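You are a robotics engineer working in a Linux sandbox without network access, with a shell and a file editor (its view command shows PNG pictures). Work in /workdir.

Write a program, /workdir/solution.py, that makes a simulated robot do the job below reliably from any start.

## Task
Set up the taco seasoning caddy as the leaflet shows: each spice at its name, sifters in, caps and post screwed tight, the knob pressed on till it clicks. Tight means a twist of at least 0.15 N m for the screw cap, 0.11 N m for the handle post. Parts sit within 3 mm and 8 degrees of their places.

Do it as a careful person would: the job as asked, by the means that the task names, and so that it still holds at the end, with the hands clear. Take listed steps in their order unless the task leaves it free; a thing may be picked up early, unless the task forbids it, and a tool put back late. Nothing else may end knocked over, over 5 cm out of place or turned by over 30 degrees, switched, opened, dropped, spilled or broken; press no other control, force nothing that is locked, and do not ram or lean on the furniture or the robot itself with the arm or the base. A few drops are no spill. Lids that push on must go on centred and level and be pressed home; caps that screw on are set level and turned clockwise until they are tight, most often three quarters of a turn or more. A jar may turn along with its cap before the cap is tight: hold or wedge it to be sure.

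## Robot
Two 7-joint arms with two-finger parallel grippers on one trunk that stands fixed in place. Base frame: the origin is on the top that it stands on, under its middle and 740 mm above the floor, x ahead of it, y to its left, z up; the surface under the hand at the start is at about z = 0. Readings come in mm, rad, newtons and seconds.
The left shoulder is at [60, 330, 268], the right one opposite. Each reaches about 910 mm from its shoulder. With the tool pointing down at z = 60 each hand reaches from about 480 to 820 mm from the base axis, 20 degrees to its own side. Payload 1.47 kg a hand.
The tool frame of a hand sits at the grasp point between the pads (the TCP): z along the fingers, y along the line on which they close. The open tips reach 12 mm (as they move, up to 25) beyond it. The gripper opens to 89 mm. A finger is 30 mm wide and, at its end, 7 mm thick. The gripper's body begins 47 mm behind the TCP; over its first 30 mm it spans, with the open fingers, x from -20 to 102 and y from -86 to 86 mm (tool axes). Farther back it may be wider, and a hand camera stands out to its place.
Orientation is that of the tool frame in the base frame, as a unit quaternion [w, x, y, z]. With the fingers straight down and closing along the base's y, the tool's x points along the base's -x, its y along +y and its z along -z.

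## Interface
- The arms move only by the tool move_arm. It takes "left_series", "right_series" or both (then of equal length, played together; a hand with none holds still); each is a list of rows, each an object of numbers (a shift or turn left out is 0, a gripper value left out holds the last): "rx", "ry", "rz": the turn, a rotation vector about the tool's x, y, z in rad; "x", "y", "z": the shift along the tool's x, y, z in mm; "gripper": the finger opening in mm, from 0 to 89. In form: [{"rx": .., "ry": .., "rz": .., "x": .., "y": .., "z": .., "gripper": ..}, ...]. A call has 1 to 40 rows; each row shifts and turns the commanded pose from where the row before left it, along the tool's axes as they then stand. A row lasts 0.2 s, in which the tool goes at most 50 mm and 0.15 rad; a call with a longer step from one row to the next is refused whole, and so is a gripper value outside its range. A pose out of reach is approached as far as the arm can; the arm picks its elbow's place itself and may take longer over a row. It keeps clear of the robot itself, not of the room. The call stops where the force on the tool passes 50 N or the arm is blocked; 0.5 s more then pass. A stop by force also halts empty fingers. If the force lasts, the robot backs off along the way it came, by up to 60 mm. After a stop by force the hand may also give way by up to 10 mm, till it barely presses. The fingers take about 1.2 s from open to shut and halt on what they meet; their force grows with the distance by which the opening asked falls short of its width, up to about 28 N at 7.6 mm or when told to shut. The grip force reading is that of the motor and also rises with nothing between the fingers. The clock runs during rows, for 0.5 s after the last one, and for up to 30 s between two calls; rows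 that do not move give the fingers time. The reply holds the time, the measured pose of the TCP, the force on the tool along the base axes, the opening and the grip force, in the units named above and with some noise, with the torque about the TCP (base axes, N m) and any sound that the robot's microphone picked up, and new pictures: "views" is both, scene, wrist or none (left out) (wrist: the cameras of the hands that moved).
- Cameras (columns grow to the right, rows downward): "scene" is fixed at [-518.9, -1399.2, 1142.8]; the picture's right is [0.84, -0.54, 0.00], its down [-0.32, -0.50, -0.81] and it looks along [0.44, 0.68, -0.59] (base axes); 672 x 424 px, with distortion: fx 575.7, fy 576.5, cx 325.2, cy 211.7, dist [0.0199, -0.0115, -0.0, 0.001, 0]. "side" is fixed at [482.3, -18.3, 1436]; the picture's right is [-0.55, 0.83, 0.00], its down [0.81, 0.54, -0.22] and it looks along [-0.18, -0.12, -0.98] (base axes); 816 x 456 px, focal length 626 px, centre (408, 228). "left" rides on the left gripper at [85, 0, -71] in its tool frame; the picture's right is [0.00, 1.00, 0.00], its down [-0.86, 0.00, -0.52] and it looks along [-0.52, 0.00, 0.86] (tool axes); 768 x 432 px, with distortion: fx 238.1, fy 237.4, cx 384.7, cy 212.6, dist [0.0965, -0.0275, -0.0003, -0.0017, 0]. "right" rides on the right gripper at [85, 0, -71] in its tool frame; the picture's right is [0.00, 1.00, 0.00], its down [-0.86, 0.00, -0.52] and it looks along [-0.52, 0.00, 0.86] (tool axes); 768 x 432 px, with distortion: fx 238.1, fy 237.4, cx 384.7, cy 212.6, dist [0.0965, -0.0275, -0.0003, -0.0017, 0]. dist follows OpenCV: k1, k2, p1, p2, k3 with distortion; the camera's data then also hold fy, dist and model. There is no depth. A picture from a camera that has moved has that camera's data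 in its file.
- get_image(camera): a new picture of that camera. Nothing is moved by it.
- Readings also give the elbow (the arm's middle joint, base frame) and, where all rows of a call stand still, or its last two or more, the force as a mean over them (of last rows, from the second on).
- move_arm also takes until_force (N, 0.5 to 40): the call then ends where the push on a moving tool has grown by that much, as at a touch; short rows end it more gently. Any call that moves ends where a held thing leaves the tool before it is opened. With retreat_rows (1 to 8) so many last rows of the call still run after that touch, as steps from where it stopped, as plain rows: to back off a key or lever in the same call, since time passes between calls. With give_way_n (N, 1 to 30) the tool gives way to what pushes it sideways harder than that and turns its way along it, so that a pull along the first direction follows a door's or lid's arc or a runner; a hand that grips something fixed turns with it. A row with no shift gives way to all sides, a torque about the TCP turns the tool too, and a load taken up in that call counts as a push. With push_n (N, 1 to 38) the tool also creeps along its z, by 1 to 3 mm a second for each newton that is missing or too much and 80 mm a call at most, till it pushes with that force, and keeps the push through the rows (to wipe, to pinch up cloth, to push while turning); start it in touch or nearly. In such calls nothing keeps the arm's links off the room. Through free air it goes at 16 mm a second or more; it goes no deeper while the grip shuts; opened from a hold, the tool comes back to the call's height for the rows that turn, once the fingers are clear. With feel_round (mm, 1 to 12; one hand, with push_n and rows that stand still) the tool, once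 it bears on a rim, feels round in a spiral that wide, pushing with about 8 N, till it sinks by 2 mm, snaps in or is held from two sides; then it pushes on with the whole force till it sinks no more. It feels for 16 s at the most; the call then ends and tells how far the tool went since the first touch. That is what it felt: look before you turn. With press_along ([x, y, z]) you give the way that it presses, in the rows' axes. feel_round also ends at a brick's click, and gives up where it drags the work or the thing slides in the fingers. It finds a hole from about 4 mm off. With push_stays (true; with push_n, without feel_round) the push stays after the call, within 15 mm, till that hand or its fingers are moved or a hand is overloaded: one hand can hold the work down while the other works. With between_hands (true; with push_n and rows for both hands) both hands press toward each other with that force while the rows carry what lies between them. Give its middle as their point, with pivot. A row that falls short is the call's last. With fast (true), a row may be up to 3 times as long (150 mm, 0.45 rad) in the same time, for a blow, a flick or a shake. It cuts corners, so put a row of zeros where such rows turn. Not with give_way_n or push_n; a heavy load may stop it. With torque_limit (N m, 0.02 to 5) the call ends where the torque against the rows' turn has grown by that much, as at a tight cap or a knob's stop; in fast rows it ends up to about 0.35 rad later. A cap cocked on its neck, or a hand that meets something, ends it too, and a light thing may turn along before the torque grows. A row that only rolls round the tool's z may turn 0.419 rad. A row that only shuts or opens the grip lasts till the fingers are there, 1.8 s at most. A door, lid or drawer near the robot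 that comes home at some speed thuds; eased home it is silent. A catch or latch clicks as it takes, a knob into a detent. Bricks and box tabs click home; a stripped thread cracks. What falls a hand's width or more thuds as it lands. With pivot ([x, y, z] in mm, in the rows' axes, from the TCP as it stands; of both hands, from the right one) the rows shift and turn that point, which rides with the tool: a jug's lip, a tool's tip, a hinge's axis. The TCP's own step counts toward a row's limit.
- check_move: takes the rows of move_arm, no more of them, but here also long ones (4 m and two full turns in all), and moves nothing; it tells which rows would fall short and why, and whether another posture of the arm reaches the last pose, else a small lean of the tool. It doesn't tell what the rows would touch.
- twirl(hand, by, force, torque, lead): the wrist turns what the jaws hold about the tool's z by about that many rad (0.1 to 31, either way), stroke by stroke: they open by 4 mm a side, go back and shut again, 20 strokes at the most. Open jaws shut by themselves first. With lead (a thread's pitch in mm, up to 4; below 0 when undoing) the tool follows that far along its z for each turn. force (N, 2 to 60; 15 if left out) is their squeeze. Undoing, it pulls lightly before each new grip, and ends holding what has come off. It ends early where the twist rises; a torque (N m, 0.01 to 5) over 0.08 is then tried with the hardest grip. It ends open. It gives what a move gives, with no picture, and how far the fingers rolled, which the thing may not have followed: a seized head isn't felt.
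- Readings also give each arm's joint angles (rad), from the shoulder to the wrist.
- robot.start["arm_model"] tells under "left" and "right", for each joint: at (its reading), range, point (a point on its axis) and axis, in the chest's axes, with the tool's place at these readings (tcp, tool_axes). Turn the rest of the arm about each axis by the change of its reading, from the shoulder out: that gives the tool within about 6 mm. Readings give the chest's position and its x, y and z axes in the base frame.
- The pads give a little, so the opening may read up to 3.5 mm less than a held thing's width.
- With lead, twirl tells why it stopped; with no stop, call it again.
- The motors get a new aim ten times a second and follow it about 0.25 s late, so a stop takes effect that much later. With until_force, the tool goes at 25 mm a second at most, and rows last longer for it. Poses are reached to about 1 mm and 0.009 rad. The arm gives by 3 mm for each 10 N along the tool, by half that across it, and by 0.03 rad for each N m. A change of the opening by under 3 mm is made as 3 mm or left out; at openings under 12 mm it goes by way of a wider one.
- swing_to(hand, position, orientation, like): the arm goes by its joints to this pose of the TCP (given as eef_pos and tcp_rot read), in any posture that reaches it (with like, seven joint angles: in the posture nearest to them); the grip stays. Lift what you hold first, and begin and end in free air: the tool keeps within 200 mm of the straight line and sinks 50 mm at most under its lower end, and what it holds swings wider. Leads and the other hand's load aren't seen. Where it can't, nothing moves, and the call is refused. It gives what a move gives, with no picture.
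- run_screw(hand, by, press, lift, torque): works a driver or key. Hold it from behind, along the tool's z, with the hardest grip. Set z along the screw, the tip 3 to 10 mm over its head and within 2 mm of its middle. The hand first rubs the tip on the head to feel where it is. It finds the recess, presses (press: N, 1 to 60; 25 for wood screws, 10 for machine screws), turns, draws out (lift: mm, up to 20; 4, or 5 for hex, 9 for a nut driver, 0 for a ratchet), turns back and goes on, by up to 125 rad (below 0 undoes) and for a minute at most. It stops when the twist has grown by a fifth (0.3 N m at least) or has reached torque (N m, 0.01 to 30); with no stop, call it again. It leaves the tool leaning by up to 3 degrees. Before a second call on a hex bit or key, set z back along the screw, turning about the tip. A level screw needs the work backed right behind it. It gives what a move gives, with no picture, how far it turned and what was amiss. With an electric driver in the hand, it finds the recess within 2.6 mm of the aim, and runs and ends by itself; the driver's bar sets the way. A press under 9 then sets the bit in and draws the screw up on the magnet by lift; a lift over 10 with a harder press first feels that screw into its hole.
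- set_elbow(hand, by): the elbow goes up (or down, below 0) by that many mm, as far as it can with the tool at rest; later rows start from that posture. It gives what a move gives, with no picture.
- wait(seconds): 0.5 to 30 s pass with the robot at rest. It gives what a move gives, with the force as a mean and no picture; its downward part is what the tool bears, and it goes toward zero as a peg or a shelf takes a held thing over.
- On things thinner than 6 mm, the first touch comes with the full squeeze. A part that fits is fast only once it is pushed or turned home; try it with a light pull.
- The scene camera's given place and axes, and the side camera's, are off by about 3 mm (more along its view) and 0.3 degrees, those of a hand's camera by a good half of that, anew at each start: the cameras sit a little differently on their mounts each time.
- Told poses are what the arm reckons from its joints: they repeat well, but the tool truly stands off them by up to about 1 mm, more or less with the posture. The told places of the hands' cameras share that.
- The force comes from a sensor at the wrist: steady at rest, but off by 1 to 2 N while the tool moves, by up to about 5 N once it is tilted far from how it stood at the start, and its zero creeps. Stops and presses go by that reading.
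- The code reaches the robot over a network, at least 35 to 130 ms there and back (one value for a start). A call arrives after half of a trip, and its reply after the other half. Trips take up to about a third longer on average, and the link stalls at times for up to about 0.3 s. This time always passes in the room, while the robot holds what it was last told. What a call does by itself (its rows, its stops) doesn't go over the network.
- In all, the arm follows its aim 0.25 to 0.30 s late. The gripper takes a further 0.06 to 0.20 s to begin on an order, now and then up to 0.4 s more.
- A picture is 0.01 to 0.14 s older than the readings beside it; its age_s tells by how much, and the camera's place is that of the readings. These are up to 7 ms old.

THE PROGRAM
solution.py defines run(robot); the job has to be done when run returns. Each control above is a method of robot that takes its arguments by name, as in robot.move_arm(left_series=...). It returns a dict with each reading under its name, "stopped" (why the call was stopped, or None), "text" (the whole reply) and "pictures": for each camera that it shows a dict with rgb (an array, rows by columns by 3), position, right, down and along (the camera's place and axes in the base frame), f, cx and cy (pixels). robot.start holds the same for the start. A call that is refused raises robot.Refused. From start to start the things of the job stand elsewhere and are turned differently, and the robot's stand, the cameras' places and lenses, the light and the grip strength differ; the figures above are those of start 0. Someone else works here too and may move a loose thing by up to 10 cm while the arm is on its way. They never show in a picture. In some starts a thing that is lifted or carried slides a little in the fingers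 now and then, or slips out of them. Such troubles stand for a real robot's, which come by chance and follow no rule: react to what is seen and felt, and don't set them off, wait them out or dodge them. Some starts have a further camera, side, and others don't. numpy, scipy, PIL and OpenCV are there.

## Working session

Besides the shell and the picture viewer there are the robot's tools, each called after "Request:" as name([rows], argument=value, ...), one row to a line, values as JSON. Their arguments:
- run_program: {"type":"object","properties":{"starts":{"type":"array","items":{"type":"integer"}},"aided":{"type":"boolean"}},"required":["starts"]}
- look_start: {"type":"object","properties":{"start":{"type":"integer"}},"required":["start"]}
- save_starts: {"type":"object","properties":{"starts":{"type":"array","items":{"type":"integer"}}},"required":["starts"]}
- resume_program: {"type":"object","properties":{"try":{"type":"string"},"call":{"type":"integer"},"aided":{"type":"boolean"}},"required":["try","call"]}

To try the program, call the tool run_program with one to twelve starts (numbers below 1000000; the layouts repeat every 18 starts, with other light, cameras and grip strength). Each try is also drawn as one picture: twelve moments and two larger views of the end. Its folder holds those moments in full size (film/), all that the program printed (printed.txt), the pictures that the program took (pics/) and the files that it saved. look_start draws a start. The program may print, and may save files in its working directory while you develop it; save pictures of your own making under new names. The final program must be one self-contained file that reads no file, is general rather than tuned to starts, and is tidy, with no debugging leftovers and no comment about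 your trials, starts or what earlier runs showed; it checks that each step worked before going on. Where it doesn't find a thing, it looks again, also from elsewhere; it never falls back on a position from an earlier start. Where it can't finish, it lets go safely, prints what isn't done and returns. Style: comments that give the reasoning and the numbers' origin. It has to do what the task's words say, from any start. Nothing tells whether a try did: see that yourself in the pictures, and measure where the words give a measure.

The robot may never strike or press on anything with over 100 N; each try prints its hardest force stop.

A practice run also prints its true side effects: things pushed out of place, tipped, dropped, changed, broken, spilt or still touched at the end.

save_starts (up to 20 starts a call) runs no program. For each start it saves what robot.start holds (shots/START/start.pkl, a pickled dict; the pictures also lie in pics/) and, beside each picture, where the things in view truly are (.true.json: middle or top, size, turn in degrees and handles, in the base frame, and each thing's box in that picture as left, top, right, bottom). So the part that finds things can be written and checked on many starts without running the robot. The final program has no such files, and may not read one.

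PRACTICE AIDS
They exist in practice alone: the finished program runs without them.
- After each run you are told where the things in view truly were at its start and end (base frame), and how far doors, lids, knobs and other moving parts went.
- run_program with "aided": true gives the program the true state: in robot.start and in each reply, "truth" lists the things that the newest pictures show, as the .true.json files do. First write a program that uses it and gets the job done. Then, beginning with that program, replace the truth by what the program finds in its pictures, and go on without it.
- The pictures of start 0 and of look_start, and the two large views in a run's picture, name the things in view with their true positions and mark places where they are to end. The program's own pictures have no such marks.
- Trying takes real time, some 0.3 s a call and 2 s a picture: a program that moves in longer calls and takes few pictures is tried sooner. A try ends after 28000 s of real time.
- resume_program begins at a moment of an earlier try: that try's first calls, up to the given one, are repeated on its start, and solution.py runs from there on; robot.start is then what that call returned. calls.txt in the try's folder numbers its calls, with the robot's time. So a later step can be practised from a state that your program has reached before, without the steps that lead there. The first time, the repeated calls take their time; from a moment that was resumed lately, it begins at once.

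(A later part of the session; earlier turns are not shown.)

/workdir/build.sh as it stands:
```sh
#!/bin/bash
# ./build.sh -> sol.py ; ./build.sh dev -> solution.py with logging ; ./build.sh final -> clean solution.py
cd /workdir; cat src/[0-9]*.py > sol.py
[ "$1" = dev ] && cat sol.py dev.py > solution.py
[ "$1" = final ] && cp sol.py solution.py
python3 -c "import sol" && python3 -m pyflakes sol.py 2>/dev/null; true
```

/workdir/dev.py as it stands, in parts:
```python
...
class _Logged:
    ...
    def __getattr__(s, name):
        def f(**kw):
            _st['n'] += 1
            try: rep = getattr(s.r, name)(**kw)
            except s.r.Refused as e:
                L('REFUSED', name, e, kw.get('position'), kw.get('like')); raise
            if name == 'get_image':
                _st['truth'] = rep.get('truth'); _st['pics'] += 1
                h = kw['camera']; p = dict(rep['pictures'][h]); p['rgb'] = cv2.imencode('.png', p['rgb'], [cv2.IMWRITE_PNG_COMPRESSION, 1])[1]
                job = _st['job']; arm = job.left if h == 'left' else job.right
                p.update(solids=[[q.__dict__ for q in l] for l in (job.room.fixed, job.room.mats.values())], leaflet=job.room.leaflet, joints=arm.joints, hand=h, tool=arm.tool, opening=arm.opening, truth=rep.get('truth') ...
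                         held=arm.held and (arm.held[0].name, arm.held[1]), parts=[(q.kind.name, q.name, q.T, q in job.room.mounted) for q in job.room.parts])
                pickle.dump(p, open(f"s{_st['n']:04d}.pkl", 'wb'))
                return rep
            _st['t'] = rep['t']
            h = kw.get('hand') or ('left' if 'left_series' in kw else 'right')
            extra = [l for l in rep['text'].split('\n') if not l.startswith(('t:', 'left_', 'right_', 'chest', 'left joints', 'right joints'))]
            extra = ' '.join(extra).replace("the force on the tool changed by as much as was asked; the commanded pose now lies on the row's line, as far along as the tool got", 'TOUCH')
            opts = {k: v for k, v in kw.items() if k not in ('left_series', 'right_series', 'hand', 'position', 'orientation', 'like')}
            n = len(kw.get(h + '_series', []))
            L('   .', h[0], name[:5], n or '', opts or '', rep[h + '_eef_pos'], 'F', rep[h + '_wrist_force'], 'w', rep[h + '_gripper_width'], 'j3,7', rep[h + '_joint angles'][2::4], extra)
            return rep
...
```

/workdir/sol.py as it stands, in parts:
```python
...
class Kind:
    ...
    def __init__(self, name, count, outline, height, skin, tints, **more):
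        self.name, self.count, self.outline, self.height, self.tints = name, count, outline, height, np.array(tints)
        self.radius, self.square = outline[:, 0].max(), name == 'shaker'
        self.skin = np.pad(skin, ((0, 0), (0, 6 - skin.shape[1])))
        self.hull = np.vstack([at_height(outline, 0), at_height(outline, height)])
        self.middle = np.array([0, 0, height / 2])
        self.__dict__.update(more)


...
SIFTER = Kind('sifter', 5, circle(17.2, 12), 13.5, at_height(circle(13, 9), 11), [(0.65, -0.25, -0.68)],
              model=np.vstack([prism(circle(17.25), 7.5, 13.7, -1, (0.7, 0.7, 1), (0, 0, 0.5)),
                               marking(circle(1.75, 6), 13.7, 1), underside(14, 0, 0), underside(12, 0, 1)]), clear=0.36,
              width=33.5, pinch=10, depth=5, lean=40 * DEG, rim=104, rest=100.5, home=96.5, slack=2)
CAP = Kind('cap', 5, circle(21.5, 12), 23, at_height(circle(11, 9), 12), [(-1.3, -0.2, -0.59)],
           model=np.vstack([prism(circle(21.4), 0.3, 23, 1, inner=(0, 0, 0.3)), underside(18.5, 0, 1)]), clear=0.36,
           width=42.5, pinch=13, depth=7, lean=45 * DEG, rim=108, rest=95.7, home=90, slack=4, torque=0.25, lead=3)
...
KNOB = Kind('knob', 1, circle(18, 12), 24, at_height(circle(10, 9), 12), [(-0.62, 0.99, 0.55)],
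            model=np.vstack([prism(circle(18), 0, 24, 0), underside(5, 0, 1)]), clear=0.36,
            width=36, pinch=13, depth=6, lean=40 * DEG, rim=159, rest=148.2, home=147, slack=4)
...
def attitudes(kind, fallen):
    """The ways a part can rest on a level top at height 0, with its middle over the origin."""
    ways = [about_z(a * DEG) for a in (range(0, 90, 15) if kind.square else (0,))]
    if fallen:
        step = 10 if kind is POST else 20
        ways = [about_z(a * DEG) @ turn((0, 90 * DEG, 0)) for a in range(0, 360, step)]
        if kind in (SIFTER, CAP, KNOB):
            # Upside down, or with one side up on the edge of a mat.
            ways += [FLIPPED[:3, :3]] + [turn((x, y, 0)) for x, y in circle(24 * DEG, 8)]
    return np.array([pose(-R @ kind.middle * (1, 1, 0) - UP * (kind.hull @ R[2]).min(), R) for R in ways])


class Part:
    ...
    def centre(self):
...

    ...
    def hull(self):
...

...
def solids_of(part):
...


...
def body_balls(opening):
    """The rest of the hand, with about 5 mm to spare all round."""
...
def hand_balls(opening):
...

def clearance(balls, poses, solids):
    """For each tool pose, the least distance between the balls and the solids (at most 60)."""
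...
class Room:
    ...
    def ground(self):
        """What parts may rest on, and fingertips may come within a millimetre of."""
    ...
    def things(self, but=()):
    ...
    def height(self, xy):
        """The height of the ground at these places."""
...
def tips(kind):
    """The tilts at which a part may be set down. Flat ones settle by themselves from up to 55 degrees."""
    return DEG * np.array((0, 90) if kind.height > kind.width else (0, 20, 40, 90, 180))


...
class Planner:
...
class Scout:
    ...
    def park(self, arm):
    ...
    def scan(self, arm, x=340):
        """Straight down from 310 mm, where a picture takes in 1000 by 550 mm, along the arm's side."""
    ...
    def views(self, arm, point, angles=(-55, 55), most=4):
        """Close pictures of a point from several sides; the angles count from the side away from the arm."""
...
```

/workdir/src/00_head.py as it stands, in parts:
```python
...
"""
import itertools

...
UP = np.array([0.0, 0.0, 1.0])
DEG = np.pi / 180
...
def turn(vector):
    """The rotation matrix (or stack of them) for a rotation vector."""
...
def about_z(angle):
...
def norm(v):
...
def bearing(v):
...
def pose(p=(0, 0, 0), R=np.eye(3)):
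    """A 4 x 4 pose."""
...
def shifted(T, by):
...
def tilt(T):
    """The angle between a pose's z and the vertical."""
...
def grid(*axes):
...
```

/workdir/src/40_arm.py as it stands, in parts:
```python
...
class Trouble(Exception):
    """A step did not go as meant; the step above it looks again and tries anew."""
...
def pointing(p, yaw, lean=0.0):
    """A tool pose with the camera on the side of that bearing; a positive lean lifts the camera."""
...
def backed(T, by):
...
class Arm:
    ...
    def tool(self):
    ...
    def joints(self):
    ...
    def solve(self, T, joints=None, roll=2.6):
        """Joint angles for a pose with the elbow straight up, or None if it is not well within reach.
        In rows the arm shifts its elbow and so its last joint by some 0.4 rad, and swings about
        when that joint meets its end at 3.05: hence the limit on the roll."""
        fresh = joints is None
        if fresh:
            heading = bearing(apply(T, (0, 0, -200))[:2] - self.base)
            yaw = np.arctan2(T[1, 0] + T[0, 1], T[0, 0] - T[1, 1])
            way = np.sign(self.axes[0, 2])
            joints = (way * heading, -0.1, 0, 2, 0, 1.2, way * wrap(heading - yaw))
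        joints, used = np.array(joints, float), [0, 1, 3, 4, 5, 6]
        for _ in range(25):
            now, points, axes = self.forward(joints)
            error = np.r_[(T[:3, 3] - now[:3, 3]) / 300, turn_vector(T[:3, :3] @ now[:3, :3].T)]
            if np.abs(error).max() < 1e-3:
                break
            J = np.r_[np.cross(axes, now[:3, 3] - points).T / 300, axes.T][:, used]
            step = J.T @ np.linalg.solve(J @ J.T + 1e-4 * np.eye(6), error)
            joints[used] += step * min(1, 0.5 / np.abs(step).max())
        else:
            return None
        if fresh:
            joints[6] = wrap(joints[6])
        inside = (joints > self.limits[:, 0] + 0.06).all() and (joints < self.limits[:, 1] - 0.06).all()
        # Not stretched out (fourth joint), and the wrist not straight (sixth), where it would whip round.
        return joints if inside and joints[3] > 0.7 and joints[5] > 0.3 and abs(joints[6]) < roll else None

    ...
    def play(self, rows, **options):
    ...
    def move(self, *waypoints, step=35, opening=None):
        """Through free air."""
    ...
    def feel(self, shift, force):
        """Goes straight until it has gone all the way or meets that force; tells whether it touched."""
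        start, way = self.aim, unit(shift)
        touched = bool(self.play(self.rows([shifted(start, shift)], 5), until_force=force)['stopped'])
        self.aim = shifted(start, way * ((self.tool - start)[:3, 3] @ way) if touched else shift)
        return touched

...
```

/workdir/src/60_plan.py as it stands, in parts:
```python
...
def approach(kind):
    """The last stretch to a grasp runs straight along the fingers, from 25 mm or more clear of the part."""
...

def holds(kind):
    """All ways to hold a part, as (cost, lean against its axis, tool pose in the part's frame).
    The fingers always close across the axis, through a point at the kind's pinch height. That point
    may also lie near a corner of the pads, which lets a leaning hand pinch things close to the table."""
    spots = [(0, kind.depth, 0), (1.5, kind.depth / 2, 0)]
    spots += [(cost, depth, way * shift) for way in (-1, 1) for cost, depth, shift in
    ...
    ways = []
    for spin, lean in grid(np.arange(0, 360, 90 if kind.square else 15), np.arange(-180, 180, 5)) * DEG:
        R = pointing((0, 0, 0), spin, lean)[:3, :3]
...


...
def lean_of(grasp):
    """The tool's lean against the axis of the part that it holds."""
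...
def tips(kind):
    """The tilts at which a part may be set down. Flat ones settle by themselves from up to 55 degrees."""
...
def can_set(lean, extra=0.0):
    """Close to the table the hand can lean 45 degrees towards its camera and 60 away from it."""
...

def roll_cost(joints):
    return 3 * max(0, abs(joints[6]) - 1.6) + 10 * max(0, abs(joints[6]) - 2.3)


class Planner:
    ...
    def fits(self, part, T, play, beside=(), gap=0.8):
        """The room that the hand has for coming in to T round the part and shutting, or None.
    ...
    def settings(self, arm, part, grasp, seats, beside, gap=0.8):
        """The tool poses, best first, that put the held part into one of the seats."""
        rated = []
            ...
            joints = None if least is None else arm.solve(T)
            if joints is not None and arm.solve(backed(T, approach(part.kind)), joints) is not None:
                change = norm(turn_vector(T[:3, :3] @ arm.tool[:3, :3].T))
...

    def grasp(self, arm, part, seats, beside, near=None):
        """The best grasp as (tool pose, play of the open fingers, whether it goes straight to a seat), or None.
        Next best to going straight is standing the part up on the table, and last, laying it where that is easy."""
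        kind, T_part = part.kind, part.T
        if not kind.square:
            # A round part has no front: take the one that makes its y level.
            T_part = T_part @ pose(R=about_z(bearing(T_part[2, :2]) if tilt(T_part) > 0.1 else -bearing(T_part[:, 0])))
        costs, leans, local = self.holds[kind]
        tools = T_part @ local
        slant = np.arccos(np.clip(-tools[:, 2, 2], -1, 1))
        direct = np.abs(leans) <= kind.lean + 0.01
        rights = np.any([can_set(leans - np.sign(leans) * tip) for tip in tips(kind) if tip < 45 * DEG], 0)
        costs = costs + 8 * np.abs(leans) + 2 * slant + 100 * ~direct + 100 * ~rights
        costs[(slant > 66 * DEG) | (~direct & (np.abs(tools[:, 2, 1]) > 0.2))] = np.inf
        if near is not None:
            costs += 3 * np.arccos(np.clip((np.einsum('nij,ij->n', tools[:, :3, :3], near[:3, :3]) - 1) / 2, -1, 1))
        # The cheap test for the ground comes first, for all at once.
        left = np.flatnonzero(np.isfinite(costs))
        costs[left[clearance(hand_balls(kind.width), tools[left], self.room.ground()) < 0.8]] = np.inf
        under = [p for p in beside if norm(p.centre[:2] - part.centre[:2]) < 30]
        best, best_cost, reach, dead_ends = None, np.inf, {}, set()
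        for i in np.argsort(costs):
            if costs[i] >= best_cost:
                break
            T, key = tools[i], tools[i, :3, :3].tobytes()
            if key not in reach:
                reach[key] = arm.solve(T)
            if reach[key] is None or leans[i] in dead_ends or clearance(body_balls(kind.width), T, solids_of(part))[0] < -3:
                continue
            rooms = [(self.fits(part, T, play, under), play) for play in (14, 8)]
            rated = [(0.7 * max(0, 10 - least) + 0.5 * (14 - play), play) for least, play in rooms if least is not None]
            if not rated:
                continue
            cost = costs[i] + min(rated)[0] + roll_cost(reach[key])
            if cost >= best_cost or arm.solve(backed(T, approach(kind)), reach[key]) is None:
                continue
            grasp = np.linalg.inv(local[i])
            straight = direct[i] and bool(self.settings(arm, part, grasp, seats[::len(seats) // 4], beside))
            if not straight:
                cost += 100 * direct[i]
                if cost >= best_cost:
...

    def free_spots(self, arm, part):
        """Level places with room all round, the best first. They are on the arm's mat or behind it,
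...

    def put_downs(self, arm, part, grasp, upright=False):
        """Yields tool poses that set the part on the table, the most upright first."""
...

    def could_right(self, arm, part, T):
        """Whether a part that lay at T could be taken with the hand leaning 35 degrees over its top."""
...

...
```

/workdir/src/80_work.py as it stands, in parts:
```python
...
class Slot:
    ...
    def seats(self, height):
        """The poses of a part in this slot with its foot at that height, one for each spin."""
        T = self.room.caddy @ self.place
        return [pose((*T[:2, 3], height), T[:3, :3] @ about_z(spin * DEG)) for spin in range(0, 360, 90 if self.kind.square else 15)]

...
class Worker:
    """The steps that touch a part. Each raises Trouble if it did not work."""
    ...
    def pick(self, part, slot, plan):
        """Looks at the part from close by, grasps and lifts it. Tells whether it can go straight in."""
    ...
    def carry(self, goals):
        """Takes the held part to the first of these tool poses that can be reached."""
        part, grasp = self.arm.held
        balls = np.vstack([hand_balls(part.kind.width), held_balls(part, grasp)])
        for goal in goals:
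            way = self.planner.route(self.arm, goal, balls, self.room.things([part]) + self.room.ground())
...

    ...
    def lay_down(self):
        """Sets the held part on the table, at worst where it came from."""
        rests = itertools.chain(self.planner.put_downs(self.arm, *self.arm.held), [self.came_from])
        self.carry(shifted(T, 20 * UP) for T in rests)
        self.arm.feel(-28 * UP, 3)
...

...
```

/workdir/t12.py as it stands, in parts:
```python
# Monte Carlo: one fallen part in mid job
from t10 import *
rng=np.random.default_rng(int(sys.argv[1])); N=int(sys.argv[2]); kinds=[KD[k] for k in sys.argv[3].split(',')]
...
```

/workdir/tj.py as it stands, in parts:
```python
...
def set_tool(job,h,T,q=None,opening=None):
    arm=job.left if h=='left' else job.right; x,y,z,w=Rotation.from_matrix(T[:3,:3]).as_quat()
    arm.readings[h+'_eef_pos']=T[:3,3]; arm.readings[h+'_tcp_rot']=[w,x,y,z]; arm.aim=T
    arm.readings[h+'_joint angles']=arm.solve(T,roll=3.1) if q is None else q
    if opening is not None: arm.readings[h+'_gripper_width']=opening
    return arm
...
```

```bash
cd /workdir && python3 - <<'EOF'
p='src/60_plan.py'; s=open(p).read()
a=s.index("    def grasp(self, arm, part"); b=s.index("    def free_spots")
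new='''    def grasp(self, arm, part, seats, beside, near=None):
        """The best grasp as (tool pose, play of the open fingers, whether it goes straight to a seat), or None.
        If none goes straight, the next best is the one that sets the part on the table most upright."""
        kind, T_part = part.kind, part.T
        if not kind.square:
            # A round part has no front: take the one that makes its y level.
            T_part = T_part @ pose(R=about_z(bearing(T_part[2, :2]) if tilt(T_part) > 0.1 else -bearing(T_part[:, 0])))
        costs, leans, local = self.holds[kind]
        tools = T_part @ local
        slant = np.arccos(np.clip(-tools[:, 2, 2], -1, 1))
        costs = np.where(slant < 62 * DEG, costs + 2 * slant, np.inf)
        if near is not None:
            costs += 3 * np.arccos(np.clip((np.einsum('nij,ij->n', tools[:, :3, :3], near[:3, :3]) - 1) / 2, -1, 1))
        # The cheap test for the ground comes first, for all at once.
        left = np.flatnonzero(np.isfinite(costs))
        costs[left[clearance(hand_balls(kind.width), tools[left], self.room.ground()) < 0.8]] = np.inf
        under = [p for p in beside if norm(p.centre[:2] - part.centre[:2]) < 30]
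        for tip in (None, *tips(kind)):
            ends = leans - np.sign(leans) * (tip or 0)
            # A part that is to be turned over is taken with the fingers closing level.
            usable = np.abs(leans) < kind.lean + 0.01 if tip is None else can_set(ends) & (np.abs(tools[:, 2, 1]) < 0.2)

            @functools.cache
            def leads_on(i):
                grasp = np.linalg.inv(local[i])
                if tip is None:
                    return bool(self.settings(arm, part, grasp, seats[::len(seats) // 4], beside))
                return next(self.put_downs(arm, part, grasp, [tip]), None) is not None

            # Where a hold leads does not depend on its spin round the part.
            per_spin = len(leans) // len(spins(kind))
            best = self.cheapest(arm, part, tools, np.where(usable, costs + 8 * np.abs(ends), np.inf), under,
                                 lambda i: leads_on(i % per_spin))
            if best:
                return *best, tip is None
        return None

    def cheapest(self, arm, part, tools, costs, under, will_do):
        """Of these tool poses, the cheapest that the hand can get to and lift from, and the fingers' play."""
        best, best_cost, reach = None, np.inf, {}
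        for i in np.argsort(costs):
            if costs[i] >= best_cost:
                break
            T, key = tools[i], tools[i, :3, :3].tobytes()
            if key not in reach:
                reach[key] = arm.solve(T)
            if reach[key] is None or clearance(body_balls(part.kind.width), T, solids_of(part))[0] < -3:
                continue
            rooms = [(self.fits(part, T, play, under), play) for play in (14, 8)]
            rated = [(0.7 * max(0, 10 - least) + 0.5 * (14 - play), play) for least, play in rooms if least is not None]
            cost = costs[i] + min(rated)[0] + roll_cost(reach[key]) if rated else np.inf
            if cost < best_cost and can_leave(arm, T, reach[key], part.kind) and will_do(i):
                best, best_cost = (T, min(rated)[1]), cost
        return best

'''
s=s[:a]+new+s[b:]
a=s.index("    def put_downs"); b=s.index("    def could_right")
new='''    def put_downs(self, arm, part, grasp, tilts):
        """Yields tool poses that set the part on the table, at each of these tilts in turn."""
        kind, lean = part.kind, lean_of(grasp)
        for tip in tilts:
            slant = lean - np.sign(lean or 1) * tip
            R = pointing((0, 0, 0), 0, slant)[:3, :3] @ grasp[:3, :3]
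            rest = pose(-R @ kind.middle * (1, 1, 0) - UP * (kind.hull @ R[2]).min(), R)
            # A flat part may be let go a few mm up, if the corners of the fingers reach the table first.
            short = 1 - clearance(hand_balls(kind.width), rest @ np.linalg.inv(grasp), self.room.ground()[:1])[0]
            if can_set(slant, 4 * DEG) and short < (9 if kind is SIFTER else 2):
                for spot in self.free_spots(arm, part):
                    rests = [pose(spot + max(0, short) * UP, about_z(yaw * DEG)) @ rest for yaw in range(0, 360, 20)]
                    for T in self.settings(arm, part, grasp, rests, (), gap=0):
                        if tip != 90 * DEG or self.could_right(arm, part, T @ grasp):
                            yield T

'''
s=s[:a]+new+s[b:]
s=s.replace("if joints is not None and arm.solve(backed(T, approach(part.kind)), joints) is not None:","if joints is not None and can_leave(arm, T, joints, part.kind):")
s=s.replace('''def roll_cost(joints):''','''def can_leave(arm, T, joints, kind):
    """Whether the arm, at T with these joints, can also draw back and go straight up."""
    return all(arm.solve(P, joints, 2.7) is not None for P in (backed(T, approach(kind)), shifted(T, 60 * UP)))


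def roll_cost(joints):''')
s=s.replace("grid(np.arange(0, 360, 90 if kind.square else 15), np.arange(-180, 180, 5)) * DEG:","grid(spins(kind), np.arange(-180, 180, 5) * DEG):")
s=s.replace('''def holds(kind):''','''def spins(kind):
    """The turns about its axis that leave a part the same; for round ones, enough to choose from."""
    return np.arange(0, 360, 90 if kind.square else 15) * DEG


def holds(kind):''')
open(p,'w').write(s)
p='src/00_head.py'; s=open(p).read()
s=s.replace("import itertools","import functools\nimport itertools"); open(p,'w').write(s)
p='src/40_arm.py'; s=open(p).read()
s=s.replace("""        return joints if inside and joints[3] > 0.7 and joints[5] > 0.3 and abs(joints[6]) < roll else None""","""        bent = joints[3] > 0.7 and joints[5] > (0.3 if fresh else 0.15)
        return joints if inside and bent and abs(joints[6]) < roll else None""")
open(p,'w').write(s)
p='src/80_work.py'; s=open(p).read()
s=s.replace("T[:3, :3] @ about_z(spin * DEG)) for spin in range(0, 360, 90 if self.kind.square else 15)]","T[:3, :3] @ about_z(spin)) for spin in spins(self.kind)]")
s=s.replace("""        rests = itertools.chain(self.planner.put_downs(self.arm, *self.arm.held), [self.came_from])
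""","""        part, grasp = self.arm.held
        rests = itertools.chain(self.planner.put_downs(self.arm, part, grasp, tips(part.kind)), [self.came_from])
""")
open(p,'w').write(s)
EOF
./build.sh
cat > fake.py <<'EOF'
# kinematic stand-in for the robot: runs Worker.pick / lay_down / carry without pictures
from tj import *
class Fake:
    Refused=type('R',(Exception,),{})
    def __init__(s,job): s.job=job; s.worst={}; s.q={}
    def note(s,arm,T):
        room=s.job.room; but=[s.part]
        c=clearance(hand_balls(arm.opening),T,room.things(but)+room.ground())[0]; s.worst['clear']=min(s.worst.get('clear',99),c)
    def put(s,arm,T,q):
        x,y,z,w=Rotation.from_matrix(T[:3,:3]).as_quat(); h=arm.name
        return {h+'_eef_pos':T[:3,3].copy(),h+'_tcp_rot':[w,x,y,z],h+'_joint angles':q,'text':'','stopped':None}
    def move_arm(s,**k):
        h='left' if 'left_series' in k else 'right'; arm=getattr(s.job,h); T=arm.aim; q=arm.joints; w=arm.opening
        for r in k[h+'_series']:
            T=T@pose([r.get(a,0) for a in 'xyz'],turn([r.get('r'+a,0) for a in 'xyz'])); w=r.get('gripper',w)
            q2=arm.solve(T,q,3.1)
            if q2 is None: s.worst['lost']=s.worst.get('lost',0)+1
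            else: q=q2
            if 'until_force' not in k: s.note(arm,T)
        rep=s.put(arm,T,q); rep[h+'_gripper_width']=max(w,s.part.kind.width); return rep
    def swing_to(s,hand,position,orientation,like):
        arm=getattr(s.job,hand); w,x,y,z=orientation; return s.put(arm,pose(position,Rotation.from_quat((x,y,z,w)).as_matrix()),np.array(like))
def chain(job,part,arm,slot):
    f=Fake(job); f.part=part; arm.robot=f; arm.look=lambda:None; job.scout.refit=lambda *a:None
    w=job.workers[arm]; out=[]; t=time.time(); set_tool(job,arm.name,pointing((300,arm.side*580,240),arm.side*30*DEG),opening=60)
    def feel(shift,force): arm.move(shifted(arm.aim,shift*(20/28 if arm.held else 1))); return False
    arm.feel=feel
    try:
      for step in range(6):
        plan=w.plan(part,slot)
        if plan is None: raise Trouble('NONE')
        straight=w.pick(part,slot,plan); T=w.came_from; grasp=arm.held[1]
        out.append(f"L{lean_of(grasp)/DEG:.0f} sl{180-tilt(T)/DEG:.0f} j{arm.joints[6]:.1f}")
        if straight:
            w.carry([shifted(g,(part.kind.rim+14-part.kind.rest)*UP) for g in w.planner.settings(arm,part,grasp,slot.seats(part.kind.rest),slot.beside,gap=-2)])
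            arm.held=None; job.scout.park(arm)
            return True,out+[str({k:round(float(v),1) for k,v in f.worst.items()})],time.time()-t
        w.lay_down(); out[-1]+=f" >{part.centre[:2].round()} t{tilt(part.T)/DEG:.0f} j{arm.joints[6]:.1f}"
        part.T=shifted(part.T,(job.room.height(part.centre[:2])[0]-part.hull[:,2].min())*UP)
        if tilt(part.T)<0.8: part.T=pose((*part.centre[:2],job.room.height(part.centre[:2])[0]),about_z(bearing(part.T[:,1])))
        n=len(job.scout.views(arm,arm.tool[:3,3]*(1,1,0))),len(job.scout.scan(arm))
        if n!=(2,5): out[-1]+=f' views{n}'
    except Trouble as e: out.append(str(e))
    return False,out,time.time()-t
EOF
sed -i 's/from t10 import/from fake import/' t12.py
(timeout 550 python3 t12.py 1 30 jar,post > tmp/mc1.txt &  timeout 550 python3 t12.py 2 36 cap,sifter,knob > tmp/mc2.txt; wait); cat tmp/mc1.txt tmp/mc2.txt | cut -c1-210
```

```text
OK  8 shaker lying [360. 125.] near 129 d 363 2s L60 sl30 j-0.4 >[572. 231.] t0 j-2.5 views(1, 5) | L0 sl0 j-1.2 | {'clear': 6.1}
OK  0 post lying [216. 192.] near 144 d 208 2s L-105 sl15 j0.6 >[569. 134.] t90 j0.6 | L50 sl40 j-1.0 >[569. 134.] t0 j-2.2 | L0 sl0 j1.2 | {'clear': 1.2}
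OK  3 shaker lying [356. 260.] near 115 d 305 2s L95 sl5 j0.7 >[576. 322.] t90 j1.5 views(1, 5) | L-30 sl60 j-2.5 | {'clear': 4.0}
OK  0 post lying [285.  81.] near 196 d 335 2s L45 sl45 j0.6 >[569. 134.] t0 j2.0 | L0 sl0 j1.2 | {'clear': 7.9}
BAD 7 shaker lying [247. 301.] near 127 d 190 1s L50 sl40 j-0.5 | there is no free way for the CHILLI
OK  5 post lying [393. 220.] near 165 d 351 2s L-90 sl0 j0.5 >[569. 235.] t90 j0.6 | L50 sl40 j-0.9 >[569. 235.] t0 j-2.3 | L0 sl0 j1.0 | {'clear': 2.5}
OK  7 shaker lying [249. 291.] near 130 d 193 2s L-100 sl10 j0.2 >[519. 384.] t90 j-1.0 views(1, 5) | L50 sl40 j0.8 >[519. 384.] t0 j-2.4 | L0 sl0 j-1.2 | {'clear': 5.3}
OK  4 post lying [292. 438.] near 192 d 256 2s L45 sl45 j-0.1 >[568. 434.] t0 j-2.0 | L0 sl0 j0.6 | {'clear': 0.9}
OK  3 shaker lying [369. 241.] near 121 d 322 2s L60 sl30 j-0.5 >[576. 322.] t0 j-2.5 views(1, 5) | L0 sl0 j1.4 | {'clear': 10.6}
OK  3 post lying [216. 388.] near 102 d 166 2s L45 sl45 j0.1 >[576. 322.] t0 j2.0 | L0 sl0 j0.8 | {'clear': 0.9}
OK  0 shaker lying [172. -15.] near 97 d 363 1s L55 sl35 j0.8 >[409.  14.] t0 j2.5 | L0 sl0 j1.1 | {'clear': 5.7}
OK  5 post lying [169. 151.] near 145 d 209 2s L90 sl0 j-0.8 >[569. 235.] t90 j1.5 | L45 sl45 j0.7 >[569. 235.] t0 j2.1 | L0 sl0 j1.0 | {'clear': 0.9}
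OK  3 shaker lying [191. 391.] near 81 d 144 2s L-120 sl30 j0.4 >[416. 222.] t90 j1.3 | L45 sl45 j-0.3 >[576. 322.] t0 j-2.3 | L0 sl0 j0.2 | {'clear': 2.2}
OK  7 post lying [313. 336.] near 171 d 254 2s L-95 sl5 j-0.0 >[519. 384.] t90 j-0.4 | L50 sl40 j0.7 >[519. 384.] t0 j2.3 | L0 sl0 j0.7 | {'clear': 1.2}
OK  8 shaker lying [392. 105.] near 124 d 401 2s L-90 sl0 j-0.0 >[572. 231.] t90 j-0.9 | L50 sl40 j0.9 >[572. 231.] t0 j2.4 | L0 sl0 j1.2 | {'clear': 5.3}
OK  7 post lying [208. 341.] near 84 d 148 2s L60 sl30 j-0.4 >[519. 384.] t0 j-2.5 views(0, 5) | L0 sl0 j0.7 | {'clear': 9.1}
OK  3 shaker lying [343. 276.] near 115 d 289 1s L-90 sl0 j0.1 >[576. 322.] t90 j-1.7 views(1, 5) | L-30 sl60 j-2.5 | {'clear': 4.0}
OK  8 post lying [396. 139.] near 130 d 387 2s L90 sl0 j-1.4 >[572. 231.] t90 j-2.2 | L50 sl40 j-0.9 >[572. 231.] t0 j-2.3 views(1, 5) | L0 sl0 j1.0 | {'clear': 2.5}
OK  7 shaker lying [471. 371.] near 74 d 414 2s L90 sl0 j-1.1 >[519. 384.] t90 j1.6 views(1, 5) | L-40 sl50 j-2.5 | {'clear': 4.4}
OK  4 post lying [387. 305.] near 123 d 329 2s L45 sl45 j0.3 >[568. 434.] t0 j2.0 | L0 sl0 j0.6 | {'clear': 7.9}
OK  0 shaker lying [400.  12.] near 122 d 466 1s L90 sl0 j-1.0 >[409.  14.] t90 j-0.3 | L50 sl40 j-0.2 >[409.  14.] t0 j2.4 | L0 sl0 j1.1 | {'clear': 5.3}
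OK  7 post lying [299. 259.] near 116 d 250 2s L-95 sl5 j-0.4 >[519. 384.] t90 j-0.8 views(1, 5) | L45 sl45 j0.7 >[519. 384.] t0 j2.1 | L0 sl0 j0.7 | {'clear': 0.9}
OK  4 shaker lying [366. 350.] near 153 d 306 1s L50 sl40 j-0.2 >[548. 434.] t0 j-2.4 | L0 sl0 j0.3 | {'clear': 5.3}
OK  5 post lying [259. 203.] near 172 d 236 2s L60 sl30 j-0.3 >[569. 235.] t0 j-2.4 views(0, 5) | L0 sl0 j1.0 | {'clear': 9.1}
OK  7 shaker lying [112. 234.] near 46 d 109 3s L-120 sl30 j-0.0 >[339. 264.] t90 j0.3 | L-90 sl0 j0.6 >[519. 384.] t90 j-1.2 views(1, 5) | L-40 sl50 j-2.5 | {'clear': 4.4}
OK  4 post lying [418. 380.] near 108 d 361 2s L90 sl0 j-0.8 >[568. 434.] t90 j1.1 views(1, 5) | L45 sl45 j0.7 >[568. 434.] t0 j2.0 | L0 sl0 j0.6 | {'clear': 0.9}
OK  0 shaker lying [321.  95.] near 116 d 351 2s L55 sl35 j-0.9 >[569. 134.] t0 j-2.4 | L0 sl0 j-1.4 | {'clear': 5.9}
OK  4 post lying [513. 491.] near 154 d 481 2s L90 sl0 j-0.3 >[568. 434.] t90 j1.1 views(1, 5) | L45 sl45 j0.7 >[568. 434.] t0 j2.0 | L0 sl0 j0.6 | {'clear': 0.9}
OK  3 shaker lying [412. 327.] near 29 d 352 2s L50 sl40 j-0.7 >[576. 322.] t0 j-2.4 | L0 sl0 j0.2 | {'clear': 5.3, 'lost': 2.0}
OK  7 post lying [293. 245.] near 101 d 248 2s L-95 sl5 j-0.1 >[519. 384.] t90 j-0.4 | L50 sl40 j0.7 >[519. 384.] t0 j2.3 | L0 sl0 j0.7 | {'clear': 1.2}
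OK  4 cap lying [368. -79.] near 92 d 397 3s L65 sl25 j-1.2 >[ 547. -214.] t20 j-2.4 | L0 sl0 j1.5 | {'clear': 4.0}
OK  7 sifter up [ 301. -243.] near 21 d 256 1s L0 sl0 j-0.4 | {'clear': 6.5}
BAD 7 knob flip [ 474. -243.] near 55 d 423 7s L-180 sl0 j1.4 >[ 519. -286.] t180 j1.1 views(1, 5) | L-130 sl50 j-2.5 | the right hand fell 226 mm short
BAD 7 cap flip [ 339. -220.] near 43 d 300 10s L-180 sl0 j-1.3 >[ 519. -286.] t180 j-0.6 views(1, 5) | L-130 sl50 j-2.5 | the right hand fell 218 mm short
BAD 5 sifter flip [ 529. -356.] near 42 d 469 14s L-180 sl0 j1.6 >[ 569. -417.] t180 j1.6 views(1, 5) | L-180 sl0 j0.8 >[ 569. -417.] t180 j0.9 views(1, 5) | L-180 sl0 j0.1 >[ 569. -417.] t180 j0.2 views(1, 5) 
OK  0 knob lying [ 328. -514.] near 222 d 325 2s L50 sl40 j-0.0 >[ 528. -535.] t0 j-2.4 | L0 sl0 j1.4 | {'clear': 1.0}
BAD 4 cap flip [ 324. -249.] near 212 d 276 3s L135 sl45 j0.3 >[ 547. -214.] t90 j2.4 | L45 sl45 j0.7 | the right hand fell 426 mm short
OK  7 sifter lying [ 202. -210.] near 109 d 186 1s L-40 sl52 j-2.5 | {'clear': 7.4}
OK  5 knob flip [ 254. -350.] near 131 d 195 8s L170 sl10 j-0.1 >[ 549. -437.] t180 j-0.2 | L-120 sl60 j-2.5 >[ 449. -437.] t90 j-0.8 | L-30 sl61 j-2.4 | {'clear': 1.3}
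OK  4 cap lying [ 179. -256.] near 77 d 140 1s L45 sl47 j-0.2 | {'clear': 1.3}
OK  7 sifter lying [ 239. -138.] near 72 d 263 2s L65 sl25 j-1.2 >[ 519. -286.] t20 j-2.4 | L0 sl0 j-0.7 | {'clear': 1.1}
OK  0 knob lying [ 321. -400.] near 109 d 270 2s L50 sl40 j-0.2 >[ 528. -535.] t0 j-2.4 | L0 sl0 j1.4 | {'clear': 1.0}
OK  8 cap flip [ 513. -401.] near 50 d 458 5s L-130 sl50 j-2.5 >[ 430. -296.] t90 j-0.4 | L45 sl45 j0.7 | {'clear': 1.5}
OK  3 sifter lying [ 178. -215.] near 101 d 165 1s L-35 sl60 j2.4 | {'clear': 1.2}
OK  3 knob lying [ 253. -254.] near 144 d 208 2s L60 sl30 j-0.4 >[ 570. -336.] t0 j-2.5 | L0 sl0 j-0.5 | {'clear': 2.7}
OK  8 cap flip [ 305. -430.] near 156 d 264 13s L-180 sl0 j-1.3 >[ 570. -416.] t180 j-0.5 views(1, 5) | L-120 sl60 j-2.5 >[ 430. -296.] t90 j-0.5 | L45 sl45 j0.7 | {'clear': 3.0}
BAD 5 sifter flip [ 518. -442.] near 36 d 471 13s L-180 sl0 j-1.1 >[ 569. -417.] t180 j-0.9 views(1, 5) | L-180 sl0 j-0.1 >[ 569. -417.] t180 j-0.2 views(1, 5) | L-180 sl0 j0.6 >[ 569. -417.] t180 j0.5 views(1,
OK  8 knob flip [ 461. -336.] near 86 d 401 10s L-180 sl0 j0.7 >[ 550. -436.] t180 j0.5 | L-120 sl60 j-2.5 >[ 550. -436.] t90 j-1.2 | L50 sl40 j0.5 >[ 550. -436.] t0 j-2.5 | L0 sl0 j-0.5 | {'clear': 1.0}
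BAD 7 cap flip [ 277. -162.] near 121 d 274 8s L-180 sl0 j-0.8 >[ 519. -286.] t180 j-0.6 views(1, 5) | L-130 sl50 j-2.5 | the right hand fell 218 mm short
OK  4 sifter lying [ 400. -218.] near 190 d 358 1s L40 sl50 j0.5 | {'clear': 3.2}
OK  7 knob lying [ 109. -139.] near 102 d 197 2s L50 sl40 j0.3 >[ 519. -286.] t0 j-2.5 | L0 sl0 j-0.4 | {'clear': 1.0}
OK  3 cap lying [ 534. -286.] near 75 d 476 3s L-85 sl5 j2.1 >[ 570. -336.] t40 j0.8 | L0 sl0 j0.3 | {'clear': 1.0}
OK  5 sifter lying [ 259. -364.] near 102 d 202 2s L60 sl30 j-0.6 >[ 569. -417.] t0 j-2.5 views(0, 5) | L0 sl0 j0.9 | {'clear': 1.0}
OK  3 knob up [ 174. -307.] near 52 d 116 2s L-25 sl25 j0.1 | {'clear': 2.7}
OK  7 cap up [ 323. -178.] near 88 d 303 1s L0 sl0 j-1.6 | {'clear': 8.1}
OK  8 sifter lying [ 335. -327.] near 39 d 275 2s L50 sl40 j0.3 >[ 570. -416.] t0 j-2.4 | L0 sl0 j0.9 | {'clear': 1.0}
OK  5 knob flip [ 464. -324.] near 48 d 404 9s L-180 sl0 j-1.5 >[ 549. -437.] t180 j-1.6 | L-120 sl60 j-2.5 >[ 449. -437.] t90 j-0.8 | L-30 sl61 j-2.4 | {'clear': 1.3}
OK  3 cap flip [ 236. -289.] near 117 d 181 3s L135 sl45 j0.3 >[ 450. -296.] t90 j-2.5 | L45 sl45 j-0.5 | {'clear': 2.1}
BAD 5 sifter flip [ 523. -394.] near 60 d 468 13s L-180 sl0 j1.6 >[ 569. -417.] t180 j1.6 views(1, 5) | L-180 sl0 j0.8 >[ 569. -417.] t180 j0.9 views(1, 5) | L-180 sl0 j0.1 >[ 569. -417.] t180 j0.2 views(1, 5) 
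OK  4 knob flip [ 377. -211.] near 202 d 339 9s L-180 sl0 j1.2 >[ 547. -214.] t180 j0.9 | L-120 sl60 j-2.5 >[ 547. -214.] t90 j-1.0 | L-40 sl50 j-2.5 | {'clear': 1.3}
OK  4 cap up [ 252. -239.] near 149 d 212 1s L-5 sl5 j-0.7 | {'clear': 6.8}
BAD 8 sifter flip [ 513. -436.] near 24 d 465 14s L-180 sl0 j-0.5 >[ 570. -416.] t180 j-0.5 views(1, 5) | L-180 sl0 j0.8 >[ 570. -416.] t180 j0.9 views(1, 5) | L-180 sl0 j1.4 >[ 570. -416.] t180 j1.2 views(1, 5
OK  0 knob up [ 407. -537.] near 174 d 404 1s L0 sl0 j0.8 | {'clear': 8.6}
OK  0 cap up [ 509. -479.] near 67 d 473 1s L0 sl0 j-0.1 | {'clear': 2.9}
OK  0 sifter lying [ 272. -495.] near 103 d 269 2s L60 sl30 j-0.2 >[ 568. -535.] t0 j-2.4 | L0 sl0 j1.4 | {'clear': 1.0}
OK  4 knob lying [275. -90.] near 111 d 322 1s L-35 sl56 j-2.6 | {'clear': 1.8}
```

```bash
cd /workdir && python3 - <<'EOF'
p='src/60_plan.py'; s=open(p).read()
s=s.replace("if tip != 90 * DEG or self.could_right(arm, part, T @ grasp):","if tip == 0 or kind.flat or self.could_right(arm, part, T @ grasp):")
s=s.replace("(0, 90) if kind.height > kind.width else (0, 20, 40, 90, 180)","(0, 20, 40, 90, 180) if kind.flat else (0, 90)")
s=s.replace("short < (9 if kind is SIFTER else 2)","short < (10 if kind.flat else 2)")
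open(p,'w').write(s)
p='src/15_models.py'; s=open(p).read()
s=s.replace("self.radius, self.square = outline[:, 0].max(), name == 'shaker'","self.radius, self.square = outline[:, 0].max(), name == 'shaker'\n        self.flat = height < 2 * self.radius")
open(p,'w').write(s)
p='src/30_find.py'; s=open(p).read()
s=s.replace("if kind in (SIFTER, CAP, KNOB):\n            # Upside","if kind.flat:\n            # Upside")
open(p,'w').write(s)
p='fake.py'; s=open(p).read()
s=s.replace("T=arm.aim; q=arm.joints","T=arm.tool; q=arm.joints")
open(p,'w').write(s)
EOF
./build.sh; cat > t11.py <<'EOF'
import sys; sys.argv=['x','1','5','jar,post']
import sol
old=sol.Planner.route
def route(self,arm,goal,balls,solids):
    r=old(self,arm,goal,balls,solids)
    if r is None: print('noroute',arm.tool[:3,3].round(),arm.joints.round(2),goal[:3,3].round(),round(sol.bearing(goal[:,0])/sol.DEG),arm.solve(goal,roll=3.0))
    return r
sol.Planner.route=route
exec(open('t12.py').read())
EOF
(python3 t11.py > tmp/mc1.txt &  timeout 550 python3 t12.py 2 36 cap,sifter,knob > tmp/mc2.txt; wait); tail -12 tmp/mc1.txt | cut -c1-200; grep 'flip\|BAD' tmp/mc2.txt | cut -c1-210
```

```text
noroute [239. 287.  63.] [ 0.88 -0.32  0.    3.09 -0.89  0.89 -0.45] [274. 258.  58.] -20 [ 0.33299714  0.11816507  0.          2.49447871 -0.01125783  1.22698296 -0.00876569]
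noroute [239. 287.  63.] [ 0.88 -0.32  0.    3.09 -0.89  0.89 -0.45] [275. 264.  58.] 0 [0.18428819 0.10519993 0.         2.51196043 0.1256241  1.21673803 0.09782299]
noroute [239. 287.  63.] [ 0.88 -0.32  0.    3.09 -0.89  0.89 -0.45] [274. 269.  58.] 20 [0.03930071 0.06290858 0.         2.57115513 0.26604417 1.18063102 0.20018512]
noroute [239. 287.  63.] [ 0.88 -0.32  0.    3.09 -0.89  0.89 -0.45] [262. 279.  58.] 80 [-0.31617467 -0.25773659  0.          2.94549982  0.7500874   0.98166116  0.48362643]
noroute [239. 287.  63.] [ 0.88 -0.32  0.    3.09 -0.89  0.89 -0.45] [257. 348.  58.] -100 [ 0.53552883 -0.39338662  0.          3.06150185 -0.82899176  0.95404484 -0.55033834]
noroute [239. 287.  63.] [ 0.88 -0.32  0.    3.09 -0.89  0.89 -0.45] [262. 348.  58.] -80 [ 0.45048903 -0.21087246  0.          2.8969583  -0.65784093  1.02084921 -0.43193967]
noroute [239. 287.  63.] [ 0.88 -0.32  0.    3.09 -0.89  0.89 -0.45] [267. 350.  58.] -60 [ 0.33454596 -0.08424681  0.          2.7577775  -0.49463634  1.08790523 -0.33969547]
noroute [239. 287.  63.] [ 0.88 -0.32  0.    3.09 -0.89  0.89 -0.45] [252. 377.  58.] 120 [-0.8723329  -0.40194603  0.          3.0684263   0.8358696   0.95127989  0.55618236]
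noroute [239. 287.  63.] [ 0.88 -0.32  0.    3.09 -0.89  0.89 -0.45] [257. 379.  58.] 100 [-0.78900148 -0.21650579  0.          2.90281205  0.66461844  1.01802545  0.43582146]
noroute [239. 287.  63.] [ 0.88 -0.32  0.    3.09 -0.89  0.89 -0.45] [262. 379.  58.] 80 [-0.67401851 -0.08826262  0.          2.76264622  0.50087325  1.0852429   0.34325171]
noroute [239. 287.  63.] [ 0.88 -0.32  0.    3.09 -0.89  0.89 -0.45] [239. 287.  58.] -120 None
BAD 7 shaker lying [247. 301.] near 127 d 190 1s L50 sl40 j-0.5 | there is no free way for the CHILLI
OK  7 knob flip [ 474. -243.] near 55 d 423 6s L140 sl40 j0.8 >[ 519. -286.] t180 j0.8 | L140 sl40 j0.8 >[ 519. -286.] t90 j-2.5 | L-80 sl10 j1.8 >[ 519. -286.] t40 j0.7 | L0 sl0 j-0.4 | {'clear': 1.0}
OK  7 cap flip [ 339. -220.] near 43 d 300 4s L140 sl40 j0.4 >[ 519. -286.] t90 j-2.5 | L-85 sl5 j2.0 >[ 519. -286.] t40 j0.7 | L0 sl0 j0.4 | {'clear': 1.0}
OK  5 sifter flip [ 529. -356.] near 42 d 469 4s L145 sl35 j0.7 >[ 569. -417.] t90 j-2.5 | L-85 sl5 j1.7 >[ 569. -417.] t40 j0.7 | L0 sl0 j0.9 | {'clear': 1.0}
OK  4 cap flip [ 324. -249.] near 212 d 276 3s L135 sl45 j0.3 >[ 547. -214.] t90 j2.4 | L45 sl45 j0.7 | {'clear': 2.1}
OK  5 knob flip [ 254. -350.] near 131 d 195 4s L135 sl45 j-0.4 >[ 549. -437.] t90 j-2.4 | L80 sl10 j-1.0 >[ 549. -437.] t20 j-2.5 | L0 sl0 j-1.5 | {'clear': 1.0}
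OK  8 cap flip [ 513. -401.] near 50 d 458 7s L145 sl35 j1.0 >[ 570. -416.] t180 j1.0 | L140 sl40 j0.5 >[ 570. -416.] t90 j-2.4 | L-85 sl5 j1.7 >[ 570. -416.] t40 j0.8 | L0 sl0 j0.9 | {'clear': 1.0}
OK  8 cap flip [ 305. -430.] near 156 d 264 5s L135 sl45 j0.2 >[ 570. -416.] t90 j-2.4 | L-85 sl5 j2.0 >[ 570. -416.] t40 j0.8 | L0 sl0 j1.1 | {'clear': 1.0}
OK  5 sifter flip [ 518. -442.] near 36 d 471 4s L150 sl30 j0.9 >[ 569. -417.] t90 j-2.5 views(0, 5) | L-85 sl5 j1.4 >[ 569. -417.] t40 j0.7 views(1, 5) | L0 sl0 j0.9 | {'clear': 1.0}
OK  8 knob flip [ 461. -336.] near 86 d 401 5s L135 sl45 j-0.6 >[ 550. -436.] t90 j-2.4 | L-80 sl10 j2.1 >[ 550. -436.] t40 j0.9 | L0 sl0 j1.1 | {'clear': 1.0}
OK  7 cap flip [ 277. -162.] near 121 d 274 5s L140 sl40 j0.3 >[ 519. -286.] t90 j-2.5 | L-85 sl5 j2.0 >[ 519. -286.] t40 j0.7 | L0 sl0 j0.4 | {'clear': 1.0}
OK  5 knob flip [ 464. -324.] near 48 d 404 4s L140 sl40 j-0.7 >[ 549. -437.] t90 j-2.5 | L80 sl10 j-1.4 >[ 549. -437.] t20 j-2.5 | L0 sl0 j-1.5 | {'clear': 1.0}
OK  3 cap flip [ 236. -289.] near 117 d 181 4s L135 sl45 j0.3 >[ 570. -336.] t90 j-2.4 | L80 sl10 j-0.9 >[ 570. -336.] t20 j-2.5 | L0 sl0 j-1.6 | {'clear': 1.0}
OK  5 sifter flip [ 523. -394.] near 60 d 468 5s L145 sl35 j0.7 >[ 569. -417.] t90 j-2.5 | L-85 sl5 j1.7 >[ 569. -417.] t40 j0.7 | L0 sl0 j0.9 | {'clear': 1.0}
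OK  4 knob flip [ 377. -211.] near 202 d 339 2s L135 sl45 j0.5 >[ 547. -214.] t90 j2.4 | L-40 sl50 j-2.5 | {'clear': 1.0}
OK  8 sifter flip [ 513. -436.] near 24 d 465 3s L145 sl35 j1.0 >[ 570. -416.] t90 j-2.5 | L80 sl10 j-1.6 >[ 570. -416.] t20 j-2.5 | L0 sl0 j0.9 | {'clear': 1.0, 'lost': 1.0}
```

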